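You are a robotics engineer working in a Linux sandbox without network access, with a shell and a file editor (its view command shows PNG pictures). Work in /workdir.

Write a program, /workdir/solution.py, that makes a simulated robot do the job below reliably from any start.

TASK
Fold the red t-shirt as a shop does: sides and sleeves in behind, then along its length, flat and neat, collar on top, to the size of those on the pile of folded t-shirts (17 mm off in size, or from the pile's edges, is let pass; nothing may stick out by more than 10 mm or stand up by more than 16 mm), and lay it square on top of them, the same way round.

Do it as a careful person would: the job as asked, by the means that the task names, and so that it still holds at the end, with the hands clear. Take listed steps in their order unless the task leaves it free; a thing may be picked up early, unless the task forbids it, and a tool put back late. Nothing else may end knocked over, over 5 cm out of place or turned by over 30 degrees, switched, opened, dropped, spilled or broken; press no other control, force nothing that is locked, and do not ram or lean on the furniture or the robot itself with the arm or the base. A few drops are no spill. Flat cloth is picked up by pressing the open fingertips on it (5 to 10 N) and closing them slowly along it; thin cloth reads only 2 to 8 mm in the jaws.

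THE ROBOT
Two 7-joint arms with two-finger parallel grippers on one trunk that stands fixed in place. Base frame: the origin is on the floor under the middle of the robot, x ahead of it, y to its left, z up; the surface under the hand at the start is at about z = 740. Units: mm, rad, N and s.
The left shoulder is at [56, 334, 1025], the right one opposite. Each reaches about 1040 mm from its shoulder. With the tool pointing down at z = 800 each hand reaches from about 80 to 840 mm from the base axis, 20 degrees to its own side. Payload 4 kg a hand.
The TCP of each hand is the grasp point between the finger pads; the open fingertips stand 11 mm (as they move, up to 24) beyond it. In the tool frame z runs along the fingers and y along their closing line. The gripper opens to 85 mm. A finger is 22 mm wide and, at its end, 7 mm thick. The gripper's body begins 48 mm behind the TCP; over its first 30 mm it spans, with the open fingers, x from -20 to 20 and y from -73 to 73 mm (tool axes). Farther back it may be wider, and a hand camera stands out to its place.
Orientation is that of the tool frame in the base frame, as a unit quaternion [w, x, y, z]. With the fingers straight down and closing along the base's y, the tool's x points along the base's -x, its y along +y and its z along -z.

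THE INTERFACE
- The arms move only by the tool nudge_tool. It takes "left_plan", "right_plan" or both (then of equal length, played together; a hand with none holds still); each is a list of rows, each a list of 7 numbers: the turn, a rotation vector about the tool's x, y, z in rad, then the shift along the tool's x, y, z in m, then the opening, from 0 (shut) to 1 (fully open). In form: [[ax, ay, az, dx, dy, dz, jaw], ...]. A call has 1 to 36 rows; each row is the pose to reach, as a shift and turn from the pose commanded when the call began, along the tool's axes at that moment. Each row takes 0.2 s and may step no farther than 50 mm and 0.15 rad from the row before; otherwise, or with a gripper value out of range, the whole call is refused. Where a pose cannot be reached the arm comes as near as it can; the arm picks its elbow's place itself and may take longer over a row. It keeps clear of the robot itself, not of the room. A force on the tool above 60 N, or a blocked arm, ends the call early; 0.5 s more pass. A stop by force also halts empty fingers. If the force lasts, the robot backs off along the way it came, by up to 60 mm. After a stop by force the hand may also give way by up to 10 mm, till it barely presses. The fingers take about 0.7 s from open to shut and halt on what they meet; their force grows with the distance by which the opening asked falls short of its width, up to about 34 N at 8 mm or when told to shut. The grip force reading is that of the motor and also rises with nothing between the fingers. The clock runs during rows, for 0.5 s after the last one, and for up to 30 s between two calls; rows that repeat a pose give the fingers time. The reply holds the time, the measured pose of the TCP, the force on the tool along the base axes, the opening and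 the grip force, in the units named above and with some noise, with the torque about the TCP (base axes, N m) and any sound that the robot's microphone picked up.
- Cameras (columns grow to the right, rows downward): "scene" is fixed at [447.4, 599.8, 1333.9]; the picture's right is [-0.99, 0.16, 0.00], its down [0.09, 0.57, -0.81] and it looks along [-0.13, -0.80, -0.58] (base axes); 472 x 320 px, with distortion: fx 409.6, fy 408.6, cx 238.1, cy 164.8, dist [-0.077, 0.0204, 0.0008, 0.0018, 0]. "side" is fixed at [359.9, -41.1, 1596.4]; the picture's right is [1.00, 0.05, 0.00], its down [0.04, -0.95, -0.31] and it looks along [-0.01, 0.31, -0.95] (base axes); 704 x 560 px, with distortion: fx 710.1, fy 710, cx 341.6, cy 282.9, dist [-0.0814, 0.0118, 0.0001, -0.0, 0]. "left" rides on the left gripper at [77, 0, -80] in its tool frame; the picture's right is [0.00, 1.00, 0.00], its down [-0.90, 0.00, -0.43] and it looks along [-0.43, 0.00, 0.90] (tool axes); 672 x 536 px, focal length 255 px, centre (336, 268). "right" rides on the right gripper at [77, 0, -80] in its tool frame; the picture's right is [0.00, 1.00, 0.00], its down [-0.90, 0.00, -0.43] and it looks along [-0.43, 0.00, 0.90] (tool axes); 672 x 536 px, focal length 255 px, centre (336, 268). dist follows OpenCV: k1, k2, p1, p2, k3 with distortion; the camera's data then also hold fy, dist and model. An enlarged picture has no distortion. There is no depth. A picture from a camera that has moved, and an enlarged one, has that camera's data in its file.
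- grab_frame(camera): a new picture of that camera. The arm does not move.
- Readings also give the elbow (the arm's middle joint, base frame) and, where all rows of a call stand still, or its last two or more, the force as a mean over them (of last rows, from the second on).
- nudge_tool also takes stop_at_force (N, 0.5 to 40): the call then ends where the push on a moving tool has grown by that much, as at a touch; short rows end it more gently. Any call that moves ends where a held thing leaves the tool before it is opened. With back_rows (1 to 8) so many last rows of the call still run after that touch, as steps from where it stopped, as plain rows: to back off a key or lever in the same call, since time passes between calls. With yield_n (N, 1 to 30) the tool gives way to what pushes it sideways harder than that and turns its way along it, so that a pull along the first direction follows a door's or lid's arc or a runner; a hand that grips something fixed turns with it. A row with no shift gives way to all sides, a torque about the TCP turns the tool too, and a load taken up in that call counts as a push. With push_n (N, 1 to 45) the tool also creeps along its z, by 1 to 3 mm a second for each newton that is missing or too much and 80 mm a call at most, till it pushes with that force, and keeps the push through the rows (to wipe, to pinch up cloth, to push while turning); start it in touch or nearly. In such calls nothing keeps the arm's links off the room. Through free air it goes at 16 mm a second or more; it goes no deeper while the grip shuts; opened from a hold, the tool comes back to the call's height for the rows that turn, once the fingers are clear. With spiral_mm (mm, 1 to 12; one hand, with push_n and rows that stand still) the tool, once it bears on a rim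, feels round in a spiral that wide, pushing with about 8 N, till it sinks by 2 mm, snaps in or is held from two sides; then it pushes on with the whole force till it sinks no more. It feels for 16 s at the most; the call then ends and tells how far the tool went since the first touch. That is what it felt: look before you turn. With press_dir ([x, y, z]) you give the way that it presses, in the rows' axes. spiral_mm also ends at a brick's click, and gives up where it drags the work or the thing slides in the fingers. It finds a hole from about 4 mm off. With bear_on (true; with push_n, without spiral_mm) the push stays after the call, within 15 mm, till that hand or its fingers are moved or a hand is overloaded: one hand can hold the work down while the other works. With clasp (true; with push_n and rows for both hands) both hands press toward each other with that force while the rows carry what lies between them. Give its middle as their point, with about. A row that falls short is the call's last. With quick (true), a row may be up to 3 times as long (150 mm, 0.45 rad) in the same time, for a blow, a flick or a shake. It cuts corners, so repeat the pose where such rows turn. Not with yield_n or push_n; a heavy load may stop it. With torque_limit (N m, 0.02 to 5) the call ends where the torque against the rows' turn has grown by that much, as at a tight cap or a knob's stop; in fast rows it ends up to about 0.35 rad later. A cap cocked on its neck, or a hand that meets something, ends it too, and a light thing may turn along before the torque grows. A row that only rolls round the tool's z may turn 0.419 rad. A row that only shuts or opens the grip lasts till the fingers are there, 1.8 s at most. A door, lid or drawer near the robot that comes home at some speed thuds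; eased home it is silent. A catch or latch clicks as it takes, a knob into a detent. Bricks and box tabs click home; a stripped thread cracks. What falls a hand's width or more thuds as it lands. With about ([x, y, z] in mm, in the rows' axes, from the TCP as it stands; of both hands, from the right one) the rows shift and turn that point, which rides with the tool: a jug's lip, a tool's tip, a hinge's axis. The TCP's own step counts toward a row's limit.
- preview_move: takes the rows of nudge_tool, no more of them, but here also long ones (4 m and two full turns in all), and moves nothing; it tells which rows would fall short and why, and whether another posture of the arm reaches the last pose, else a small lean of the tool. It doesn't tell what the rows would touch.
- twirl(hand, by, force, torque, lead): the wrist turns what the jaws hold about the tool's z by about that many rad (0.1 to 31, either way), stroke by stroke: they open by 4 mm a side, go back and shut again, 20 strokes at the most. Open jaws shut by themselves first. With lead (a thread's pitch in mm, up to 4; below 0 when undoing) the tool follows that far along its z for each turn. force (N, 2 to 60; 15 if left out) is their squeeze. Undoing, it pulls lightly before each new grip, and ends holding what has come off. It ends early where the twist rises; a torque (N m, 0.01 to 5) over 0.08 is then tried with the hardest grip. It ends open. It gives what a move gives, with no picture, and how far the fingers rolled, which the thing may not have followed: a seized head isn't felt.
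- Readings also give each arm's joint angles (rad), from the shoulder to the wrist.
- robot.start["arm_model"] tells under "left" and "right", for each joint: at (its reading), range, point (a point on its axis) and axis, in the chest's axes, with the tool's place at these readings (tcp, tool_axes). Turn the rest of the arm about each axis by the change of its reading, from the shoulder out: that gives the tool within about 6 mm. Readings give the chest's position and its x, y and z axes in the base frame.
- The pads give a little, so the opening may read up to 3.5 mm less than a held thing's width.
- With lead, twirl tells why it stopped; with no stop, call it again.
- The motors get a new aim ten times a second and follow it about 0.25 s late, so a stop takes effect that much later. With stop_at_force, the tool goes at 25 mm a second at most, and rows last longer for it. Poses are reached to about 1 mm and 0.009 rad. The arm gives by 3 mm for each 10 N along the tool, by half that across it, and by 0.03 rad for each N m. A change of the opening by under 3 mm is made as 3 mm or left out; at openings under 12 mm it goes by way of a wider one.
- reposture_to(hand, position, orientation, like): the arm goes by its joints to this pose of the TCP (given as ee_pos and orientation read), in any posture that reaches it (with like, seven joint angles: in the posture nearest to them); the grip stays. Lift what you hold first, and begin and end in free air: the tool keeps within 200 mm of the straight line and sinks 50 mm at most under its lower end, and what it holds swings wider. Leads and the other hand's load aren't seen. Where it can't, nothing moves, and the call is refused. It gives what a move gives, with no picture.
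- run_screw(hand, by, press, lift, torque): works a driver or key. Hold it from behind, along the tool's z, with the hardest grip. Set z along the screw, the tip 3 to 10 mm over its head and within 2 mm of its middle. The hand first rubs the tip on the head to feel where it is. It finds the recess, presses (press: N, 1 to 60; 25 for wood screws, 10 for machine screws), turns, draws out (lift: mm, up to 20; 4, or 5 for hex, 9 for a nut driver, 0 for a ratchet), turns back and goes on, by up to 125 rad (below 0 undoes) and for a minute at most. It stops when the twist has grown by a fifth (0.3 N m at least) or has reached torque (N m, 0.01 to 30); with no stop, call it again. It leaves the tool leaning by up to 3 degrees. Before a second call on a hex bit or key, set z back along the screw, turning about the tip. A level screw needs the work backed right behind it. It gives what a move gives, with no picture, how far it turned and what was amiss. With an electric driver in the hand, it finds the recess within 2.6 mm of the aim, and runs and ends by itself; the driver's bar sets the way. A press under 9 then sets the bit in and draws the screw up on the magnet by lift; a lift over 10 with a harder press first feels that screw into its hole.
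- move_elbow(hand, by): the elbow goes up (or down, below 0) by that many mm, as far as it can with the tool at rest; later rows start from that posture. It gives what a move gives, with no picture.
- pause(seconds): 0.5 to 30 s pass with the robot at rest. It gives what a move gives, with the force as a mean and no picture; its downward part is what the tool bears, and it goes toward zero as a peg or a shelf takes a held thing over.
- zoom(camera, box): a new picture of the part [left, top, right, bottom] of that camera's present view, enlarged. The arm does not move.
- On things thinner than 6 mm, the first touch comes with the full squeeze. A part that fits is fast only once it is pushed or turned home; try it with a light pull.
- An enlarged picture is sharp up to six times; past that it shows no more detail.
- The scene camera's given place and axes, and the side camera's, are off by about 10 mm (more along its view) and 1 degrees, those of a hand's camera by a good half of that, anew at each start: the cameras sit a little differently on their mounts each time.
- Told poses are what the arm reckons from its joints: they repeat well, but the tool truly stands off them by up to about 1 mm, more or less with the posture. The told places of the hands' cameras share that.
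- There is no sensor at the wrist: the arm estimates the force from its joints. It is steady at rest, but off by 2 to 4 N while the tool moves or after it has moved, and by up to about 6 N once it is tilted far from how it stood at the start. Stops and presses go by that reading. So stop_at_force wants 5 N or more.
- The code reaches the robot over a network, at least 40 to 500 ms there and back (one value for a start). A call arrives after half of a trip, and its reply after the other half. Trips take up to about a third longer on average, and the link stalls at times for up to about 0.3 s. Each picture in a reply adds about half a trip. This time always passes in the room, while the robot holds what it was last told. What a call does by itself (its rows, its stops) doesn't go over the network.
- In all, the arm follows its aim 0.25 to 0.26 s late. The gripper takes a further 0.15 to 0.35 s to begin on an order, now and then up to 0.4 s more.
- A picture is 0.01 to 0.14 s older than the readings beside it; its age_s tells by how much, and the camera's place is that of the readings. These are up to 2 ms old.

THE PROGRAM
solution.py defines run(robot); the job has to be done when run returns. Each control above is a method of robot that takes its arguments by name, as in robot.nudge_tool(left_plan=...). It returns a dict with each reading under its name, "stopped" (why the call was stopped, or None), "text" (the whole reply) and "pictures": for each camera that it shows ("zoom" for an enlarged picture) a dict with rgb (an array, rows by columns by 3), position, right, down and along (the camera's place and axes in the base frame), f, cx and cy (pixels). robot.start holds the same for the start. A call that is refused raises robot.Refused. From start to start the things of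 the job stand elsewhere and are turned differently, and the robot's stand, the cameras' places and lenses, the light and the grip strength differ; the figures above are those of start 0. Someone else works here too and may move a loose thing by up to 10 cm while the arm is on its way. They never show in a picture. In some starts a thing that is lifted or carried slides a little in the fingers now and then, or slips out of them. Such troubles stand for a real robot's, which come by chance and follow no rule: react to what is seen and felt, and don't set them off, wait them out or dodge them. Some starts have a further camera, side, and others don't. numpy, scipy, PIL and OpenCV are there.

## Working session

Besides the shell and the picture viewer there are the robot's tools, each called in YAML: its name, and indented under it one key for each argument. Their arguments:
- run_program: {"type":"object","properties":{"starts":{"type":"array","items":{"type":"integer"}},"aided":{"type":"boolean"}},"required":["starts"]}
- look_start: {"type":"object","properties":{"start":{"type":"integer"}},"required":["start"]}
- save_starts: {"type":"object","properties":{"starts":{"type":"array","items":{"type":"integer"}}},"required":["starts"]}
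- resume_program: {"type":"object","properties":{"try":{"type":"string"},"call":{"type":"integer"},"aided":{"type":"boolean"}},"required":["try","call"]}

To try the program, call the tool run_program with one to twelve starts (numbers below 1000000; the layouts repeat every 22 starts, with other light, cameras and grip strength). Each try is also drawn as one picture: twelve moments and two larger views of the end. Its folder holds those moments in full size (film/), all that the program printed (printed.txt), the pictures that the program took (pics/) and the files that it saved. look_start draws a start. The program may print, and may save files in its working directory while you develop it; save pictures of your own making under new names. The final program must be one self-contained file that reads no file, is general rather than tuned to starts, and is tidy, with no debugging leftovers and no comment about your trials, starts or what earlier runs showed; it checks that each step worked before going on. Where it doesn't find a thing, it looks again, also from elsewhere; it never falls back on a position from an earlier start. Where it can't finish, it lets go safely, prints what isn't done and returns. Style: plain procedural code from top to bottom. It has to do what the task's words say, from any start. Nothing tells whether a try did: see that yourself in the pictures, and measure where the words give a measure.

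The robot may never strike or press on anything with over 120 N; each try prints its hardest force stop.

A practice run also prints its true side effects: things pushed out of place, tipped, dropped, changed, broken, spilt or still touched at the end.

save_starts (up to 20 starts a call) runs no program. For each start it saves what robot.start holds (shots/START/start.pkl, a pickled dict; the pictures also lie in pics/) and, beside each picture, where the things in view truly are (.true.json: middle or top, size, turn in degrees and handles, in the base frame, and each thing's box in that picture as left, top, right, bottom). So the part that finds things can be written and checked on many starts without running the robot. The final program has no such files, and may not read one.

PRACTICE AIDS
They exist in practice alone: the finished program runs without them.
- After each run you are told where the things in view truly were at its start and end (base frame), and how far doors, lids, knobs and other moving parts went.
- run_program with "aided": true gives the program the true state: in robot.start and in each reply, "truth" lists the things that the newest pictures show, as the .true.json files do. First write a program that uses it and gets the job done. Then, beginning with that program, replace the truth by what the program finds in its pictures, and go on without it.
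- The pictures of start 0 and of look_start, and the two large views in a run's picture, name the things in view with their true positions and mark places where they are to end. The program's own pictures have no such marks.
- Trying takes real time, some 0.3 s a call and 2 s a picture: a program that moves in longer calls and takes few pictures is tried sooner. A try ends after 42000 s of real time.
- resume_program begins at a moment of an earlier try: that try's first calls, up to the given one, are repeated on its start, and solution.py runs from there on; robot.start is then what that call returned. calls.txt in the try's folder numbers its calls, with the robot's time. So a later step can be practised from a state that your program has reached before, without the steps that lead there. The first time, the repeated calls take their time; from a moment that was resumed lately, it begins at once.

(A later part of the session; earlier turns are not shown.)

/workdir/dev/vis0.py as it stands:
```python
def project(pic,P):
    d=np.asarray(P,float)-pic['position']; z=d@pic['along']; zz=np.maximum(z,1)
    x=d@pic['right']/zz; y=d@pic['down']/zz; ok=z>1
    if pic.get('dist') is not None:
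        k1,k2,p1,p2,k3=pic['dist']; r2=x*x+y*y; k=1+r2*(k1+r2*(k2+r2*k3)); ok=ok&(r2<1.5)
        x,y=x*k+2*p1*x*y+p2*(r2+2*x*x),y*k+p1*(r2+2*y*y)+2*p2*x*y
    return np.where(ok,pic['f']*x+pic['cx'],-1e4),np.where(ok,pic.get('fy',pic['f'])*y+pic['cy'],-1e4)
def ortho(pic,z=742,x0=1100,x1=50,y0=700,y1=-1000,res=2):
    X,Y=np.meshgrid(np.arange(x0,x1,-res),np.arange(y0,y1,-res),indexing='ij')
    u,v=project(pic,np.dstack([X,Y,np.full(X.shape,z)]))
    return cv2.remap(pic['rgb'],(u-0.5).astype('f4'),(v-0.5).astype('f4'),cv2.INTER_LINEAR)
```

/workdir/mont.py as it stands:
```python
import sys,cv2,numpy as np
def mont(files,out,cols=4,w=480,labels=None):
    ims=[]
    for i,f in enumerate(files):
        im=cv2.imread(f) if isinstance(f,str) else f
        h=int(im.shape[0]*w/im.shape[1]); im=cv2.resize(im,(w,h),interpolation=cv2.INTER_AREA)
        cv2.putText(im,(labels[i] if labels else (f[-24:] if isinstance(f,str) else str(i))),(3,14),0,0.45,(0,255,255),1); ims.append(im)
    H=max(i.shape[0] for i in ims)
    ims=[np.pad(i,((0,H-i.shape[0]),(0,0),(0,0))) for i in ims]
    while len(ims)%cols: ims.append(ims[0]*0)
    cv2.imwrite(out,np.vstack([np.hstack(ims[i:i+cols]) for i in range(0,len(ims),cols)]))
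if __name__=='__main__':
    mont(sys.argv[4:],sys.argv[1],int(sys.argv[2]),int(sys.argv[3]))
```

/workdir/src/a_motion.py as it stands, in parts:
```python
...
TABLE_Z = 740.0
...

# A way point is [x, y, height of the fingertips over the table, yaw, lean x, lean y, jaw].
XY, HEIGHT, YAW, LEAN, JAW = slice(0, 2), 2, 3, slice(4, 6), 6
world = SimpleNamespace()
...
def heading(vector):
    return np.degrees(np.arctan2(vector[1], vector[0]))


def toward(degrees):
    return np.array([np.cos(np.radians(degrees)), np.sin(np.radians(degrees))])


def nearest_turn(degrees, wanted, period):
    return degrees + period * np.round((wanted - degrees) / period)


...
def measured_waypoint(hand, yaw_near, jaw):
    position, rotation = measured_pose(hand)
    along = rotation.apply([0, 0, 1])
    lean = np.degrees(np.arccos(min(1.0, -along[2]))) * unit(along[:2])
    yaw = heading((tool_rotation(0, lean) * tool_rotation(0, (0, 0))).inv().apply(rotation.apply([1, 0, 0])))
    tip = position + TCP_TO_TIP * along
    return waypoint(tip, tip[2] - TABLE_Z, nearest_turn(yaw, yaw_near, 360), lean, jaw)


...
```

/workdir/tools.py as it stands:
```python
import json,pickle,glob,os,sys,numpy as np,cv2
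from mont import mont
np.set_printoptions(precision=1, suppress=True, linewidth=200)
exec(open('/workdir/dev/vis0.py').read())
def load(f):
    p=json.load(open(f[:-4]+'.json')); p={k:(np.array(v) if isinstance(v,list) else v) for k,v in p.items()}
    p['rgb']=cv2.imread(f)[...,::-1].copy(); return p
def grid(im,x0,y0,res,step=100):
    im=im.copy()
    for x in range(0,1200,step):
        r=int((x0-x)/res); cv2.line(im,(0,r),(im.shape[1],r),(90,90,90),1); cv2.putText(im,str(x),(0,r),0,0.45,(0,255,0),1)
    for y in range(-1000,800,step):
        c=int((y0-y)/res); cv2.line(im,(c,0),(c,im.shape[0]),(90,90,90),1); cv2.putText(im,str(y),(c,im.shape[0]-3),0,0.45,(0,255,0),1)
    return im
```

View /workdir/tmp/m.jpg

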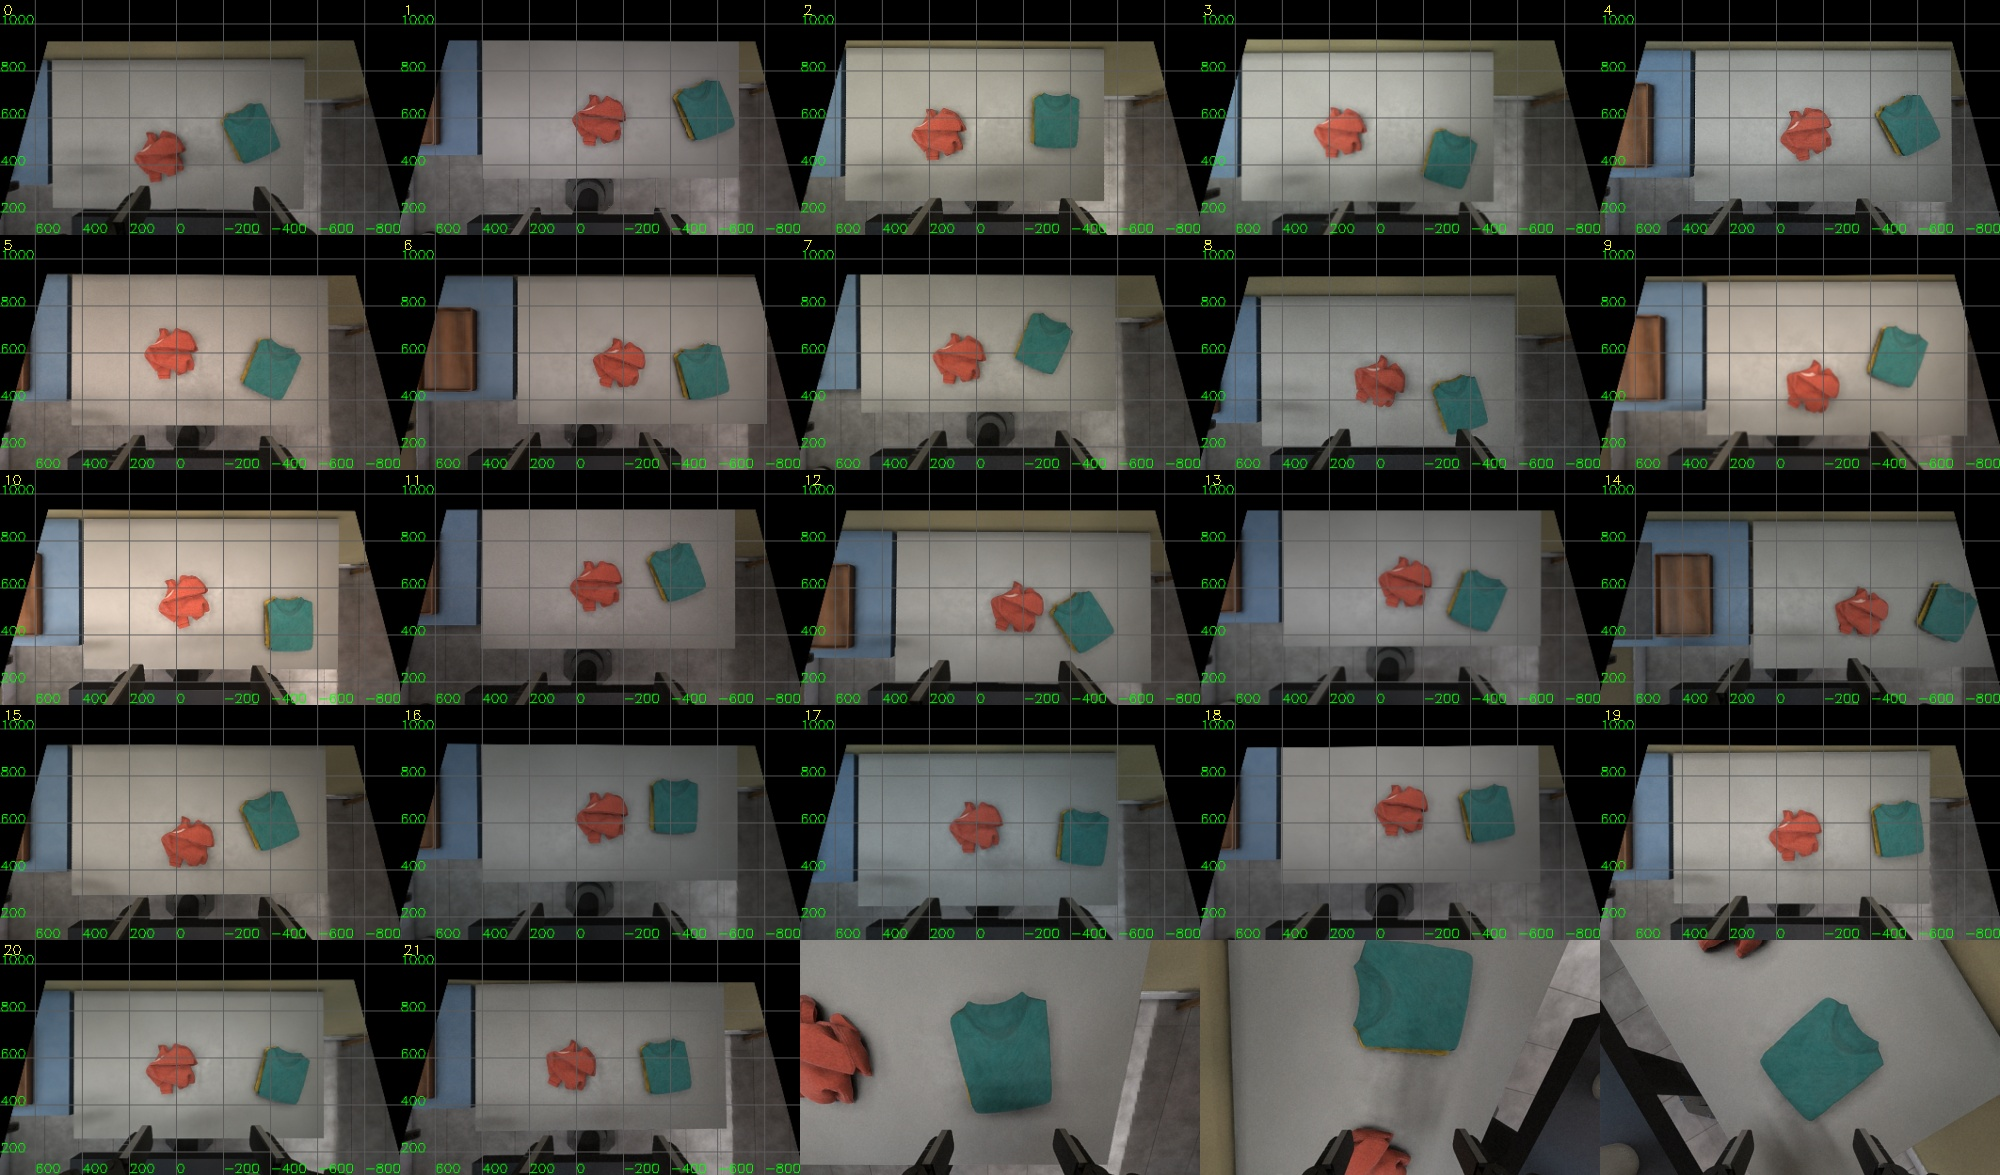

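```bash
cd /workdir && cat > src/b_vision.py <<'E'
# ---------------------------------------------------------------- pictures

def camera_pose(picture, correction):
    """Place and axes (as columns) of the right hand's camera, put right by a turn and a shift."""
    axes = np.array([picture["right"], picture["down"], picture["along"]], float).T
    return picture["position"] + axes @ correction[3:], axes @ Rotation.from_rotvec(correction[:3]).as_matrix()


def pixels_of(picture, points):
    place, axes = camera_pose(picture, world.correction)
    seen = (points - place) @ axes
    return picture["f"] * seen[..., :2] / np.maximum(seen[..., 2:], 1) + [picture["cx"], picture["cy"]]


def top_view(picture, middle, half, height):
    """The picture laid on a level plane, 1 mm a pixel: pixel (column, row) lies at corner + (x, y)."""
    corner = np.round(np.subtract(middle, half))
    size = np.broadcast_to(2 * np.asarray(half), 2)
    x, y = np.meshgrid(corner[0] + np.arange(size[0]), corner[1] + np.arange(size[1]))
    pixels = pixels_of(picture, np.dstack([x, y, np.full(x.shape, TABLE_Z + height)]))
    return cv2.remap(picture["rgb"], (pixels - 0.5).astype(np.float32), None, cv2.INTER_LINEAR), corner


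def balanced(image):
    """Colours as multiples of the table's."""
    return cv2.GaussianBlur(image.astype(np.float32), (0, 0), 1.0) / world.table_colour


def largest_patch(mask):
    """The largest patch of a mask, with its holes filled, and its outline, anticlockwise."""
    mask = cv2.morphologyEx(mask.astype(np.uint8), cv2.MORPH_OPEN, np.ones((3, 3), np.uint8))
    outline = max(cv2.findContours(mask, cv2.RETR_EXTERNAL, cv2.CHAIN_APPROX_NONE)[0],
                  key=cv2.contourArea, default=None)
    if outline is None or cv2.contourArea(outline) < 4000:
        return None, None
    patch = cv2.drawContours(np.zeros_like(mask), [outline], 0, 1, -1)
    return patch, outline[::int(np.sign(cv2.contourArea(outline, True))), 0].astype(float)


def teal_outline(picture, middle, half):
    image, corner = top_view(picture, middle, half, PILE_HEIGHT - 8)
    red, green, blue = cv2.split(balanced(image))
    _, outline = largest_patch((green > 1.35 * red + 0.02) & (blue > 1.25 * red) & (green > 0.9 * blue))
    return None if outline is None else outline + corner


def camera_correction(pictures, middle):
    """The camera's error on its mount: what makes the rays to like spots in all pictures meet."""
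    sift = cv2.SIFT_create(nfeatures=2500, contrastThreshold=0.004)
    spots = []
    for picture in pictures:
        image, corner = top_view(picture, middle, 330, 30)
        seen = cv2.erode((image.max(2) > 0).astype(np.uint8), np.ones((15, 15), np.uint8))
        keys, looks = sift.detectAndCompute(image.max(2), seen)
        xy = corner + [key.pt for key in keys]
        place, axes = camera_pose(picture, world.correction)
        spots.append((xy, looks, (np.c_[xy, np.full(len(xy), TABLE_Z + 30)] - place) @ axes))
    pairs = []
    for a in range(len(pictures)):
        for b in range(a):
            matches = cv2.BFMatcher().knnMatch(spots[a][1], spots[b][1], k=2)
            i, j = np.array([(m.queryIdx, m.trainIdx) for m, rival in matches
                             if m.distance < 0.8 * rival.distance], int).reshape(-1, 2).T
            close = np.linalg.norm(spots[a][0][i] - spots[b][0][j], axis=1) < 45
            pairs.append((a, b, spots[a][2][i[close]], spots[b][2][j[close]]))
    usual = np.array([0.01, 0.01, 0.01, 5, 5, 5])

    def misses(share):
        cameras = [camera_pose(picture, share * usual) for picture in pictures]
        gaps = [0.2 * share]
        for a, b, rays_a, rays_b in pairs:
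            normal = np.cross(rays_a @ cameras[a][1].T, rays_b @ cameras[b][1].T)
            gaps.append(normal @ (cameras[a][0] - cameras[b][0]) / np.linalg.norm(normal, axis=1))
        return np.concatenate(gaps)

    rough = least_squares(misses, np.zeros(6), loss="soft_l1", f_scale=1.0)
    fit = least_squares(misses, rough.x, loss="cauchy", f_scale=0.7)
    world.dbg = ([len(p[2]) for p in pairs], np.median(abs(misses(np.zeros(6)))), np.median(abs(fit.fun)))
    return fit.x * usual


E
cat > t1.py <<'E'
from tools import *
import time
exec(open('src/a_motion.py').read()+open('src/b_vision.py').read()); PILE_HEIGHT=42
ims=[]
for s in range(22):
    d=glob.glob(f'runs/02[01]_start{s}')[0]
    P=[load(f) for f in sorted(glob.glob(d+'/pics/*.png')) if '/000_' not in f]
    T={}
    for f in glob.glob(f'shots/{s}/pics/*.true.json'):
        for t in json.load(open(f))['things']: T[t['name']]=t
    t=T['folded teal t-shirt']; c=np.array(t['centre'][:2]); a=t['yaw']+90
    world.correction=np.zeros(6); world.table_colour=np.median(top_view(P[0],(560,-150),(200,250),0)[0].reshape(-1,3),0).astype('f4')
    def ext():
        o=teal_outline(P[1],c,200)-c; u=o@toward(a); v=o@toward(a+90); return np.array([u.min(),u.max(),v.min(),v.max()])
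    e0=ext(); t0=time.time()
    world.correction=camera_correction(P[1:],c+[0,120])
    print(s,np.degrees(world.correction[:3]),world.correction[3:],world.dbg[0],np.round(world.dbg[1:],2).tolist(),e0,ext(),'%.1f'%(time.time()-t0))
    if s<3: ims.append(top_view(P[1],c,150,34)[0][...,::-1].copy())
mont(ims,'tmp/m.jpg',3,500)
E
python3 t1.py
```

```text
0 [-0.4 -0.5  0. ] [-0.5  4.3 -4.2] [44, 44, 11, 97, 45, 41] [2.84, 0.53] [-103.6  107.4  -91.1   84.3] [-109.1  105.5  -87.5   90.6] 0.8
1 [ 0.  -0.1  0.2] [ 2.6 -7.9  0.3] [146, 83, 67, 162, 243, 104] [3.76, 0.25] [-117.8  101.4  -84.8   97.6] [-110.6  106.9  -89.3   91.6] 0.6
2 [-0.2 -0.2  0.1] [ 0.5 -0.5  0.1] [26, 35, 18, 47, 74, 55] [0.61, 0.55] [-111.4  109.4  -92.1   90.8] [-112.1  108.4  -91.5   90.8] 0.7
3 [ 0.2 -0.5 -0.2] [-3.5 -7.  -6.5] [30, 33, 35, 48, 37, 41] [8.89, 0.72] [-114.    98.6  -96.    80.2] [-108.2  107.2  -87.8   90.9] 0.8
4 [ 0.5 -0.   0.2] [0.3 0.2 0.4] [51, 33, 7, 57, 56, 24] [1.97, 0.53] [-114.4  104.8  -88.3   93.4] [-112.2  106.5  -89.7   91.6] 0.7
5 [ 0.6  0.2 -0.5] [-1.7 -0.8  1.3] [24, 23, 14, 57, 36, 27] [3.48, 0.54] [-114.2  104.1  -93.3   87.9] [-110.8  107.1  -89.5   91.4] 0.7
6 [-0.   0.1 -0.3] [  9.8  -5.3 -15.9] [216, 118, 86, 280, 257, 131] [5.91, 0.27] [-111.3   96.1  -72.7   99. ] [-109.6  107.2  -89.5   90.5] 0.6
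7 [-0.2 -0.4  0.2] [ 1.2 -2.3 -3.9] [63, 74, 21, 99, 64, 55] [1.43, 0.47] [-110.4  104.9  -89.3   89.3] [-109.9  107.5  -89.2   90.9] 0.8
8 [-0.3  0.2  0.4] [-3.3  0.2 -5.1] [48, 26, 23, 29, 15, 26] [2.18, 0.89] [-108.5  105.2  -89.2   88.7] [-110.7  106.5  -88.9   91.6] 0.8
9 [ 0.2 -0.  -0.7] [-4.3  2.6  6.1] [45, 98, 57, 171, 87, 162] [3.27, 0.43] [-106.3  116.   -95.9   88.9] [-109.3  109.5  -90.    92.2] 0.5
10 [-0.2 -0.1 -0.2] [ 2.1 -1.7 -1.6] [83, 116, 78, 86, 113, 111] [1.07, 0.52] [-108.3  106.3  -86.6   91.9] [-108.1  107.3  -87.8   90.9] 0.5
11 [ 0.3  0.5 -0.1] [-0.8 -6.4 -3. ] [45, 76, 25, 59, 38, 55] [5.5, 0.48] [-116.1   98.8  -82.9   94.9] [-109.   106.4  -88.1   90.9] 0.8
12 [ 0.6  0.1 -0.5] [-1.8  5.4 -4.2] [142, 138, 53, 123, 80, 92] [2.41, 0.35] [-110.6  104.1  -90.8   87.2] [-112.   107.1  -90.    92. ] 0.7
13 [ 0.2  0.3 -0.9] [-0.8  3.1 -5.6] [97, 92, 38, 215, 128, 95] [1.19, 0.35] [-108.   110.8  -91.7   90. ] [-110.9  113.5  -92.9   93.6] 0.5
14 [-0.2  0.2  0.6] [  0.2   1.4 -12.7] [43, 69, 31, 89, 40, 41] [2.13, 0.5] [-107.    99.   -79.8   90.8] [-109.3  105.6  -86.6   90.8] 0.8
15 [ 0.6 -0.1  0.3] [-1.9  2.  -1.5] [165, 147, 69, 236, 198, 164] [1.32, 0.2] [-112.3  103.6  -89.2   90. ] [-110.1  106.8  -89.    91.5] 0.9
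16 [-0.4 -0.1  0.4] [ 2.2 -3.6 -2.1] [74, 152, 53, 167, 67, 119] [1.0, 0.31] [-110.8  105.6  -86.1   94.5] [-109.6  107.7  -88.5   91.7] 0.8
17 [ 0.5 -0.2  0.1] [ 0.8  3.6 13.1] [21, 27, 12, 50, 31, 28] [2.2, 0.9] [-109.4  111.8  -90.9   93.5] [-109.5  102.9  -87.7   89.2] 1.0
18 [ 0.3 -0.6  0.3] [ 9.5 -0.   7.4] [94, 79, 54, 193, 160, 114] [5.16, 0.31] [-111.8  110.6  -83.8  100.4] [-110.6  105.8  -88.7   91.2] 0.7
19 [-0.1 -0.5 -0.1] [-0.8  3.4  1.5] [36, 30, 15, 72, 28, 30] [2.65, 0.51] [-106.5  111.   -93.7   87.6] [-110.5  107.3  -89.4   91.4] 1.0
20 [ 0.3  0.1 -0. ] [ -1.2   5.5 -12.2] [68, 106, 46, 148, 111, 144] [1.11, 0.41] [-104.5  102.9  -84.9   87. ] [-109.1  107.9  -88.9   91. ] 0.7
21 [ 0.8 -0.4  0.6] [ -1.1  -0.2 -12.2] [39, 33, 15, 89, 50, 27] [5.01, 0.67] [-115.2   93.4  -86.    86.6] [-111.   105.3  -88.8   90.5] 1.0
```

View /workdir/tmp/m.jpg

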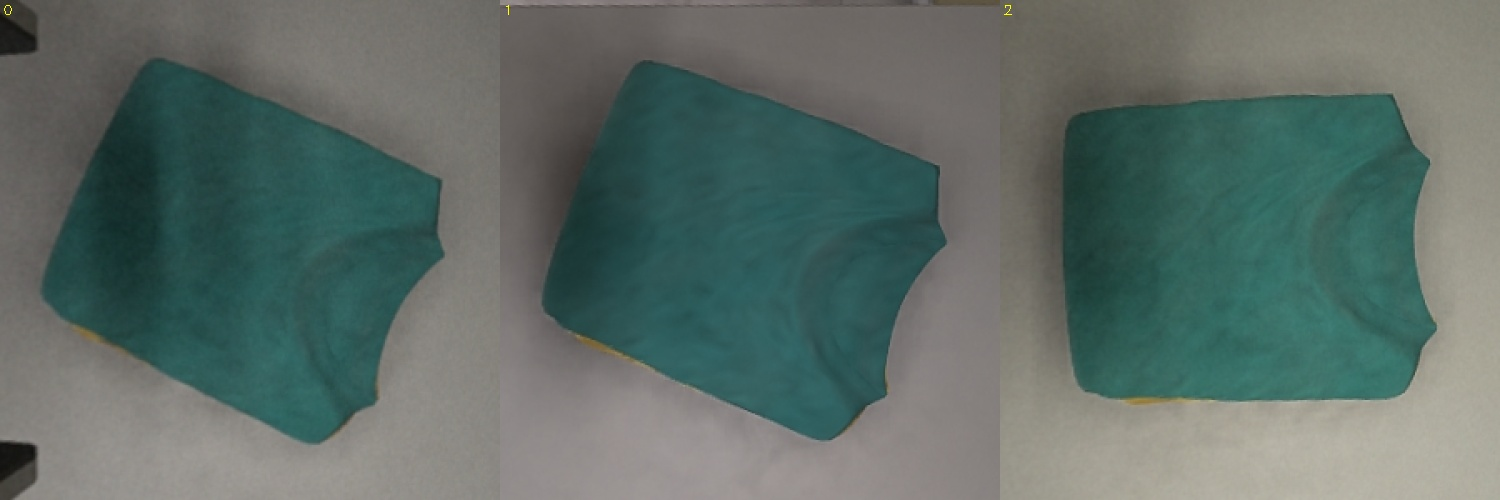

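```bash
cd /workdir && cat > src/c_shapes.py <<'E'
def table_edges(picture, pile_y):
    """The table's near, far and left edge: the first long straight changes of colour."""
    image, corner = top_view(picture, (600, pile_y + 650), 500, 0)
    shade = np.log(balanced(image) + 0.1)

    def first_edge(band, start, way):
        change = abs(np.median(band[:, 12:] - band[:, :-12], axis=0)).max(1)[start - 6::way]
        reach = np.argmax(np.append(change[:-1], 1) > 0.08)
        return start + way * (reach + 6)

    near, far = (first_edge(shade[80:560], 480, way) for way in (-1, 1))
    left = first_edge(shade[:, near + 120:far - 40].swapaxes(0, 1), 300, 1)
    return corner[0] + near, corner[0] + far, corner[1] + left


def red_shirt(picture, middle, half, height):
    """What a picture shows of the red shirt: outline, seams, and how much of its print."""
    image, corner = top_view(picture, middle, half, height)
    red, green, blue = cv2.split(balanced(image))
    on_table = corner[1] + np.arange(len(image))[:, None] < world.left + 90
    cloth = (red > 1.5 * green + 0.02) & (red > 1.5 * blue) & (green < 1.6 * blue + 0.03) & on_table
    pink = (red > 1.15 * green) & (green > 0.85) & (blue > 0.9 * green) & on_table
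    pink = cv2.morphologyEx(pink.astype(np.uint8), cv2.MORPH_OPEN, np.ones((7, 7), np.uint8)) > 0
    patch, outline = largest_patch(cloth | pink)
    if patch is None:
        return None
    seams = cv2.morphologyEx(np.log(red + 0.05), cv2.MORPH_BLACKHAT, np.ones((13, 13), np.uint8))
    return SimpleNamespace(outline=evenly(outline + corner, 2), area=float(patch.sum()), corner=corner,
                           seams=seams * (cloth & ~pink), printed=float((pink * patch).sum()), image=image)


# ---------------------------------------------------------------- outlines

def evenly(loop, spacing):
    """Points at even steps round a closed line."""
    loop = np.vstack([loop, loop[:1]])
    length = np.append(0, np.cumsum(np.linalg.norm(np.diff(loop, axis=0), axis=1)))
    marks = np.arange(0, length[-1], spacing)
    return np.c_[np.interp(marks, length, loop[:, 0]), np.interp(marks, length, loop[:, 1])]


def inward_normals(loop, span):
    along = np.roll(loop, -span, 0) - np.roll(loop, span, 0)
    return along[:, ::-1] * [-1, 1] / np.maximum(np.linalg.norm(along, axis=1, keepdims=True), 1e-9)


def frame(degrees):
    """Rows: the direction and the one to the left of it."""
    return np.array([toward(degrees), toward(degrees + 90)])


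def corners_of(shirt):
    """The outline's convex corners in order, each with the spot to pinch and the way in."""
    outline = shirt.outline
    before, after = outline - np.roll(outline, 14, 0), np.roll(outline, -14, 0) - outline
    turn = nearest_turn(heading(after.T) - heading(before.T), 0, 360)
    rivals = np.max([np.roll(turn, k) for k in range(-18, 19) if k], axis=0)
    inward = inward_normals(outline, 14)
    return [SimpleNamespace(index=i, turn=turn[i], tip=outline[i], inward=inward[i],
                            spot=outline[i] + 17 * inward[i])
            for i in np.flatnonzero((turn > 35) & (turn >= rivals) & (turn != np.roll(turn, 1)))]


def stitched_share(shirt, first, last):
    """How much of the outline from one index to another has a hem's stitching beside it."""
    count = len(shirt.outline)
    run = np.arange(first, first + (last - first) % count) % count
    depths = np.arange(5, 25)[:, None]
    spots = shirt.outline[run, None] + depths * inward_normals(shirt.outline, 6)[run, None] - shirt.corner
    strip = cv2.remap(shirt.seams, spots.astype(np.float32), None, cv2.INTER_LINEAR)
    strip = cv2.blur(strip, (1, 13))
    world.dbg = np.median(strip[:, 3:-3].max(1) - strip.min(1))
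    return float(np.mean(strip[:, 3:-3].max(1) - strip.min(1) > 0.1))


def hem_corners(shirt):
    """Two corners a hem's width apart with a straight, stitched edge between them, or None."""
    corners, best, best_score = corners_of(shirt), None, 0.6
    for a in corners:
        for b in corners:
            width = np.linalg.norm(b.tip - a.tip)
            if not 0.86 < width / (2 * BODY_HALF) < 1.08 or min(a.turn, b.turn) < 55:
                continue
            edge = np.roll(shirt.outline, -a.index, 0)[:(b.index - a.index) % len(shirt.outline)]
            if abs((edge - a.tip) @ toward(heading(b.tip - a.tip) + 90)).max() < 28:
                score = stitched_share(shirt, a.index, b.index)
                if score > best_score:
                    best, best_score = (a, b), score
    return best


def fit_pattern(outline, pattern, angles):
    """Origin and angle at which most of a pattern's edge lies on the outline."""
    edge = evenly(pattern, 6)
    edge_normals, normals = inward_normals(edge, 1), inward_normals(outline, 4)
    best = (-1, None, None)
    for angle in angles:
        i, j = np.nonzero(edge_normals @ frame(angle) @ normals[::3].T > np.cos(np.radians(14)))
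        cells = np.round((outline[::3][j] - edge[i] @ frame(angle)) / 8).astype(int) + 200
        voted = np.unique(np.c_[i, cells] @ [160000, 400, 1]) % 160000
        votes = cv2.GaussianBlur(np.bincount(voted, minlength=160000).reshape(400, 400).astype(np.float32), (3, 3), 0)
        if votes.max() > best[0]:
            best = (votes.max(), 8.0 * (np.array(divmod(votes.argmax(), 400)) - 200), angle)
    _, origin, angle = best
    tree = cKDTree(np.c_[outline, 20 * normals])
    for _ in range(12):
        arms = edge @ frame(angle)
        gap, nearest = tree.query(np.c_[origin + arms, 20 * edge_normals @ frame(angle)])
        normal, weight = normals[nearest], 1 / (1 + (gap / 8) ** 2)
        slopes = np.c_[normal, np.radians(arms[:, 0] * normal[:, 1] - arms[:, 1] * normal[:, 0])]
        miss = np.sum((outline[nearest] - origin - arms) * normal, axis=1)
        change = np.linalg.lstsq(slopes * weight[:, None], miss * weight, rcond=None)[0]
        origin, angle = origin + change[:2], angle + change[2]
    return origin, nearest_turn(angle, -90, 360)


def reach_at(local, axis, sign, at, band=8):
    """How far an outline reaches along +-axis where its other coordinate is about `at`."""
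    return np.max(sign * local[abs(local[:, 1 - axis] - at) < band, axis], initial=-1000)


def folded_shape(outline):
    """Middle, collar direction and size of a folded shirt; the collar's end has its corners cut."""
    (x, y), _, angle = cv2.minAreaRect(outline.astype(np.float32))

    def squareness(way):
        local = outline @ frame(way).T
        return sum((sign * local[:, 1] + local[:, 0]).max() - (sign * local[:, 1]).max() - local[:, 0].max()
                   for sign in (1, -1))

    angle = min(angle + np.array([0, 90, 180, 270]), key=squareness)
    local = (outline - (x, y)) @ frame(angle).T
    marks = np.arange(-80, 61, 10)
    spine = [(reach_at(local, 1, 1, at) - reach_at(local, 1, -1, at)) / 2 for at in marks]
    angle = nearest_turn(angle + np.degrees(np.polyfit(marks, spine, 1)[0]), 0, 360)
    local = outline @ frame(angle).T
    middle = (local.min(0) + local.max(0)) / 2
    return SimpleNamespace(middle=middle @ frame(angle), angle=angle, size=np.ptp(local, axis=0),
                           local=local - middle, outline=outline)


E
python3 - <<'E'
s=open('/workdir/src/a_motion.py').read()
s=s.replace('''# A way point is''','''PILE_HEIGHT = 42.0
# The flat shirt as (distance down from the neck, distance across from its middle).
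SHIRT_LENGTH, BODY_HALF = 433.0, 157.0
HALF_SHIRT = np.array([[14, 0], [11, 28], [0, 52], [12, 60], [36, 125], [100, 249], [186, 199],
                       [174, BODY_HALF], [SHIRT_LENGTH, BODY_HALF]])
FLAT_SHIRT = np.vstack([HALF_SHIRT * [1, -1], HALF_SHIRT[:0:-1]])

# A way point is''')
open('/workdir/src/a_motion.py','w').write(s)
E
cat > t2.py <<'E'
from tools import *
exec(''.join(open(f).read() for f in sorted(glob.glob('src/[abc]_*.py'))))
for s in range(22):
    d=glob.glob(f'runs/02[01]_start{s}')[0]
    P=[load(f) for f in sorted(glob.glob(d+'/pics/*.png')) if '/000_' not in f]
    T={}
    for f in glob.glob(f'shots/{s}/pics/*.true.json'):
        for t in json.load(open(f))['things']: T[t['name']]=t
    t=T['folded teal t-shirt']; c=np.array(t['centre'][:2]); a=t['yaw']+90
    world.correction=np.zeros(6); world.table_colour=np.median(top_view(P[0],(560,-150),(200,250),0)[0].reshape(-1,3),0).astype('f4')
    world.correction=camera_correction(P[1:],c+[0,120])
    f=folded_shape(teal_outline(P[1],c,200)); e=table_edges(P[0],c[1]); world.left=e[2]
    r=red_shirt(P[0],(560,-100),(400,700),3); cs=corners_of(r); cuff=np.array(T['red t-shirt']['own_corners'][3][:2])
    print(s,f.middle-c,round(f.angle-a,1),f.size,np.array(e),r.area,r.printed,[(int(np.linalg.norm(k.tip-cuff)),int(k.turn),round(stitched_share(r,k.index-15,k.index+15),1)) for k in cs if np.linalg.norm(k.tip-cuff)<80])
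E
python3 t2.py
cat > t3.py <<'E'
from tools import *
import time
exec(''.join(open(f).read() for f in sorted(glob.glob('src/[abc]_*.py'))))
ims=[];lab=[]; world.correction=np.zeros(6); world.left=540
for d in sorted(glob.glob('runs/008_*')+glob.glob('runs/011_*')):
    for f in [f for f in sorted(glob.glob(d+'/pics/*.png')) if '/000_' not in f][-2:]:
        p=load(f); o=top_view(p,(560,100),(250,350),0)[0].reshape(-1,3); o=o[(o.min(1)>30)&(o[:,0]<1.5*o[:,1])]; world.table_colour=np.median(o,0).astype('f4')
        r=red_shirt(p,(540,150),330,3)
        if r is None: continue
        im=r.image[...,::-1].copy(); pt=lambda q:tuple(map(int,q-r.corner))
        t0=time.time(); og,an=fit_pattern(r.outline,FLAT_SHIRT,range(0,360,6)); dt=time.time()-t0
        cv2.polylines(im,[(og+FLAT_SHIRT@frame(an)-r.corner).astype('i4')],True,(255,255,0),2)
        cs=corners_of(r)
        for k in cs: cv2.circle(im,pt(k.spot),int(k.turn/10),(0,255,0),2)
        h=hem_corners(r)
        if h: cv2.line(im,pt(h[0].tip),pt(h[1].tip),(255,0,0),4)
        for a,b in zip(cs,cs[1:]+cs[:1]):
            if np.linalg.norm(a.tip-b.tip)>200: sh=stitched_share(r,a.index,b.index); cv2.putText(im,'%d/%d'%(100*sh,100*world.dbg),pt((a.tip+b.tip)/2-[40,0]),0,1.1,(255,255,255),2)
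        ims.append(im); lab.append(d[5:].replace('start','')+' %d %d'%(r.area/1000,r.printed))
print(dt); mont(ims,'tmp/m.jpg',8,250,lab)
E
python3 t3.py
```

```text
0 [-1.7  0.2] 0.8 [215.3 177.4] [204. 822. 545.] 30780.0 223.0 [(19, 76, 0.0), (49, 74, 0.3)]
1 [-1.6 -0.7] 1.4 [217.7 179.8] [352. 934. 398.] 31965.0 0.0 [(18, 72, 0.4), (54, 79, 0.5)]
2 [-1.6 -0.9] 0.7 [221.  181.6] [246. 871. 559.] 32526.0 0.0 [(20, 79, 0.3), (49, 78, 0.5), (79, 62, 0.0)]
3 [-0.6  0.2] 1.7 [215.5 177.4] [253. 890. 595.] 30970.0 114.0 [(19, 77, 0.0), (51, 72, 0.0)]
4 [-2.1 -1.4] 1.3 [219.3 180.5] [250. 877. 347.] 32318.0 138.0 [(22, 69, 0.5), (54, 77, 0.3)]
5 [-1.4  0.4] 1.3 [218.4 180.1] [300. 925. 447.] 31509.0 0.0 [(21, 74, 0.1), (56, 79, 0.1)]
6 [-1.  -0.6] 1.0 [217.4 179.2] [301. 919. 249.] 32464.0 171.0 [(21, 67, 0.4), (54, 80, 0.3)]
7 [-0.7  0.6] 0.7 [218.  179.6] [350. 936. 500.] 31255.0 0.0 [(19, 77, 0.1), (52, 76, 0.4)]
8 [-2.1 -0.1] 1.0 [217.7 179.7] [200. 815. 493.] 31021.0 307.0 [(23, 72, 0.5), (54, 77, 0.5)]
9 [ 0.1 -0.5] 1.8 [218.1 180.7] [253. 889. 300.] 31889.0 403.0 [(55, 74, 0.0)]
10 [-0.5  0.2] 1.5 [215.6 178.1] [254. 873. 397.] 31158.0 0.0 [(19, 73, 0.5), (55, 78, 0.5)]
11 [-1.2  0.1] 1.0 [216.2 178.2] [351. 943. 400.] 31403.0 0.0 [(16, 74, 0.5), (51, 77, 0.4)]
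12 [-1.8 -1.6] 1.7 [218.8 180.6] [200. 821. 349.] 32448.0 298.0 [(22, 67, 0.4), (56, 75, 0.2)]
13 [ 0.4 -1.8] 2.0 [224.  185.1] [351. 930. 403.] 32447.0 0.0 [(19, 71, 0.0), (54, 75, 0.0)]
14 [-0.8  2.2] 0.5 [215.3 177.1] [251. 867.  99.] 33043.0 288.0 [(54, 76, 0.0)]
15 [-1.2 -0.3] 1.2 [217.9 179.5] [301. 923. 450.] 31523.0 216.0 [(21, 71, 0.3), (53, 76, 0.4)]
16 [-0.7  0.3] 1.6 [216.8 178.5] [351. 932. 400.] 31612.0 0.0 [(18, 70, 0.2), (51, 78, 0.3)]
17 [-2.9  0.3] 0.8 [213.1 176.2] [254. 868. 494.] 30691.0 0.0 [(19, 74, 0.1), (53, 79, 0.4)]
18 [-2. -0.] 1.0 [217.4 179.1] [350. 923. 398.] 31539.0 0.0 [(19, 72, 0.2), (52, 78, 0.3)]
19 [-1.4 -0.4] 1.4 [217.8 179.8] [253. 870. 448.] 31283.0 0.0 [(20, 72, 0.0), (54, 77, 0.0)]
20 [-0.8 -0.1] 1.6 [216.7 178.6] [253. 869. 447.] 31105.0 0.0 [(16, 74, 0.3), (52, 76, 0.5)]
21 [-2.5 -0.3] 0.9 [217.  178.6] [301. 920. 447.] 31022.0 144.0 [(20, 74, 0.3), (54, 75, 0.2)]
0.04646420478820801
```

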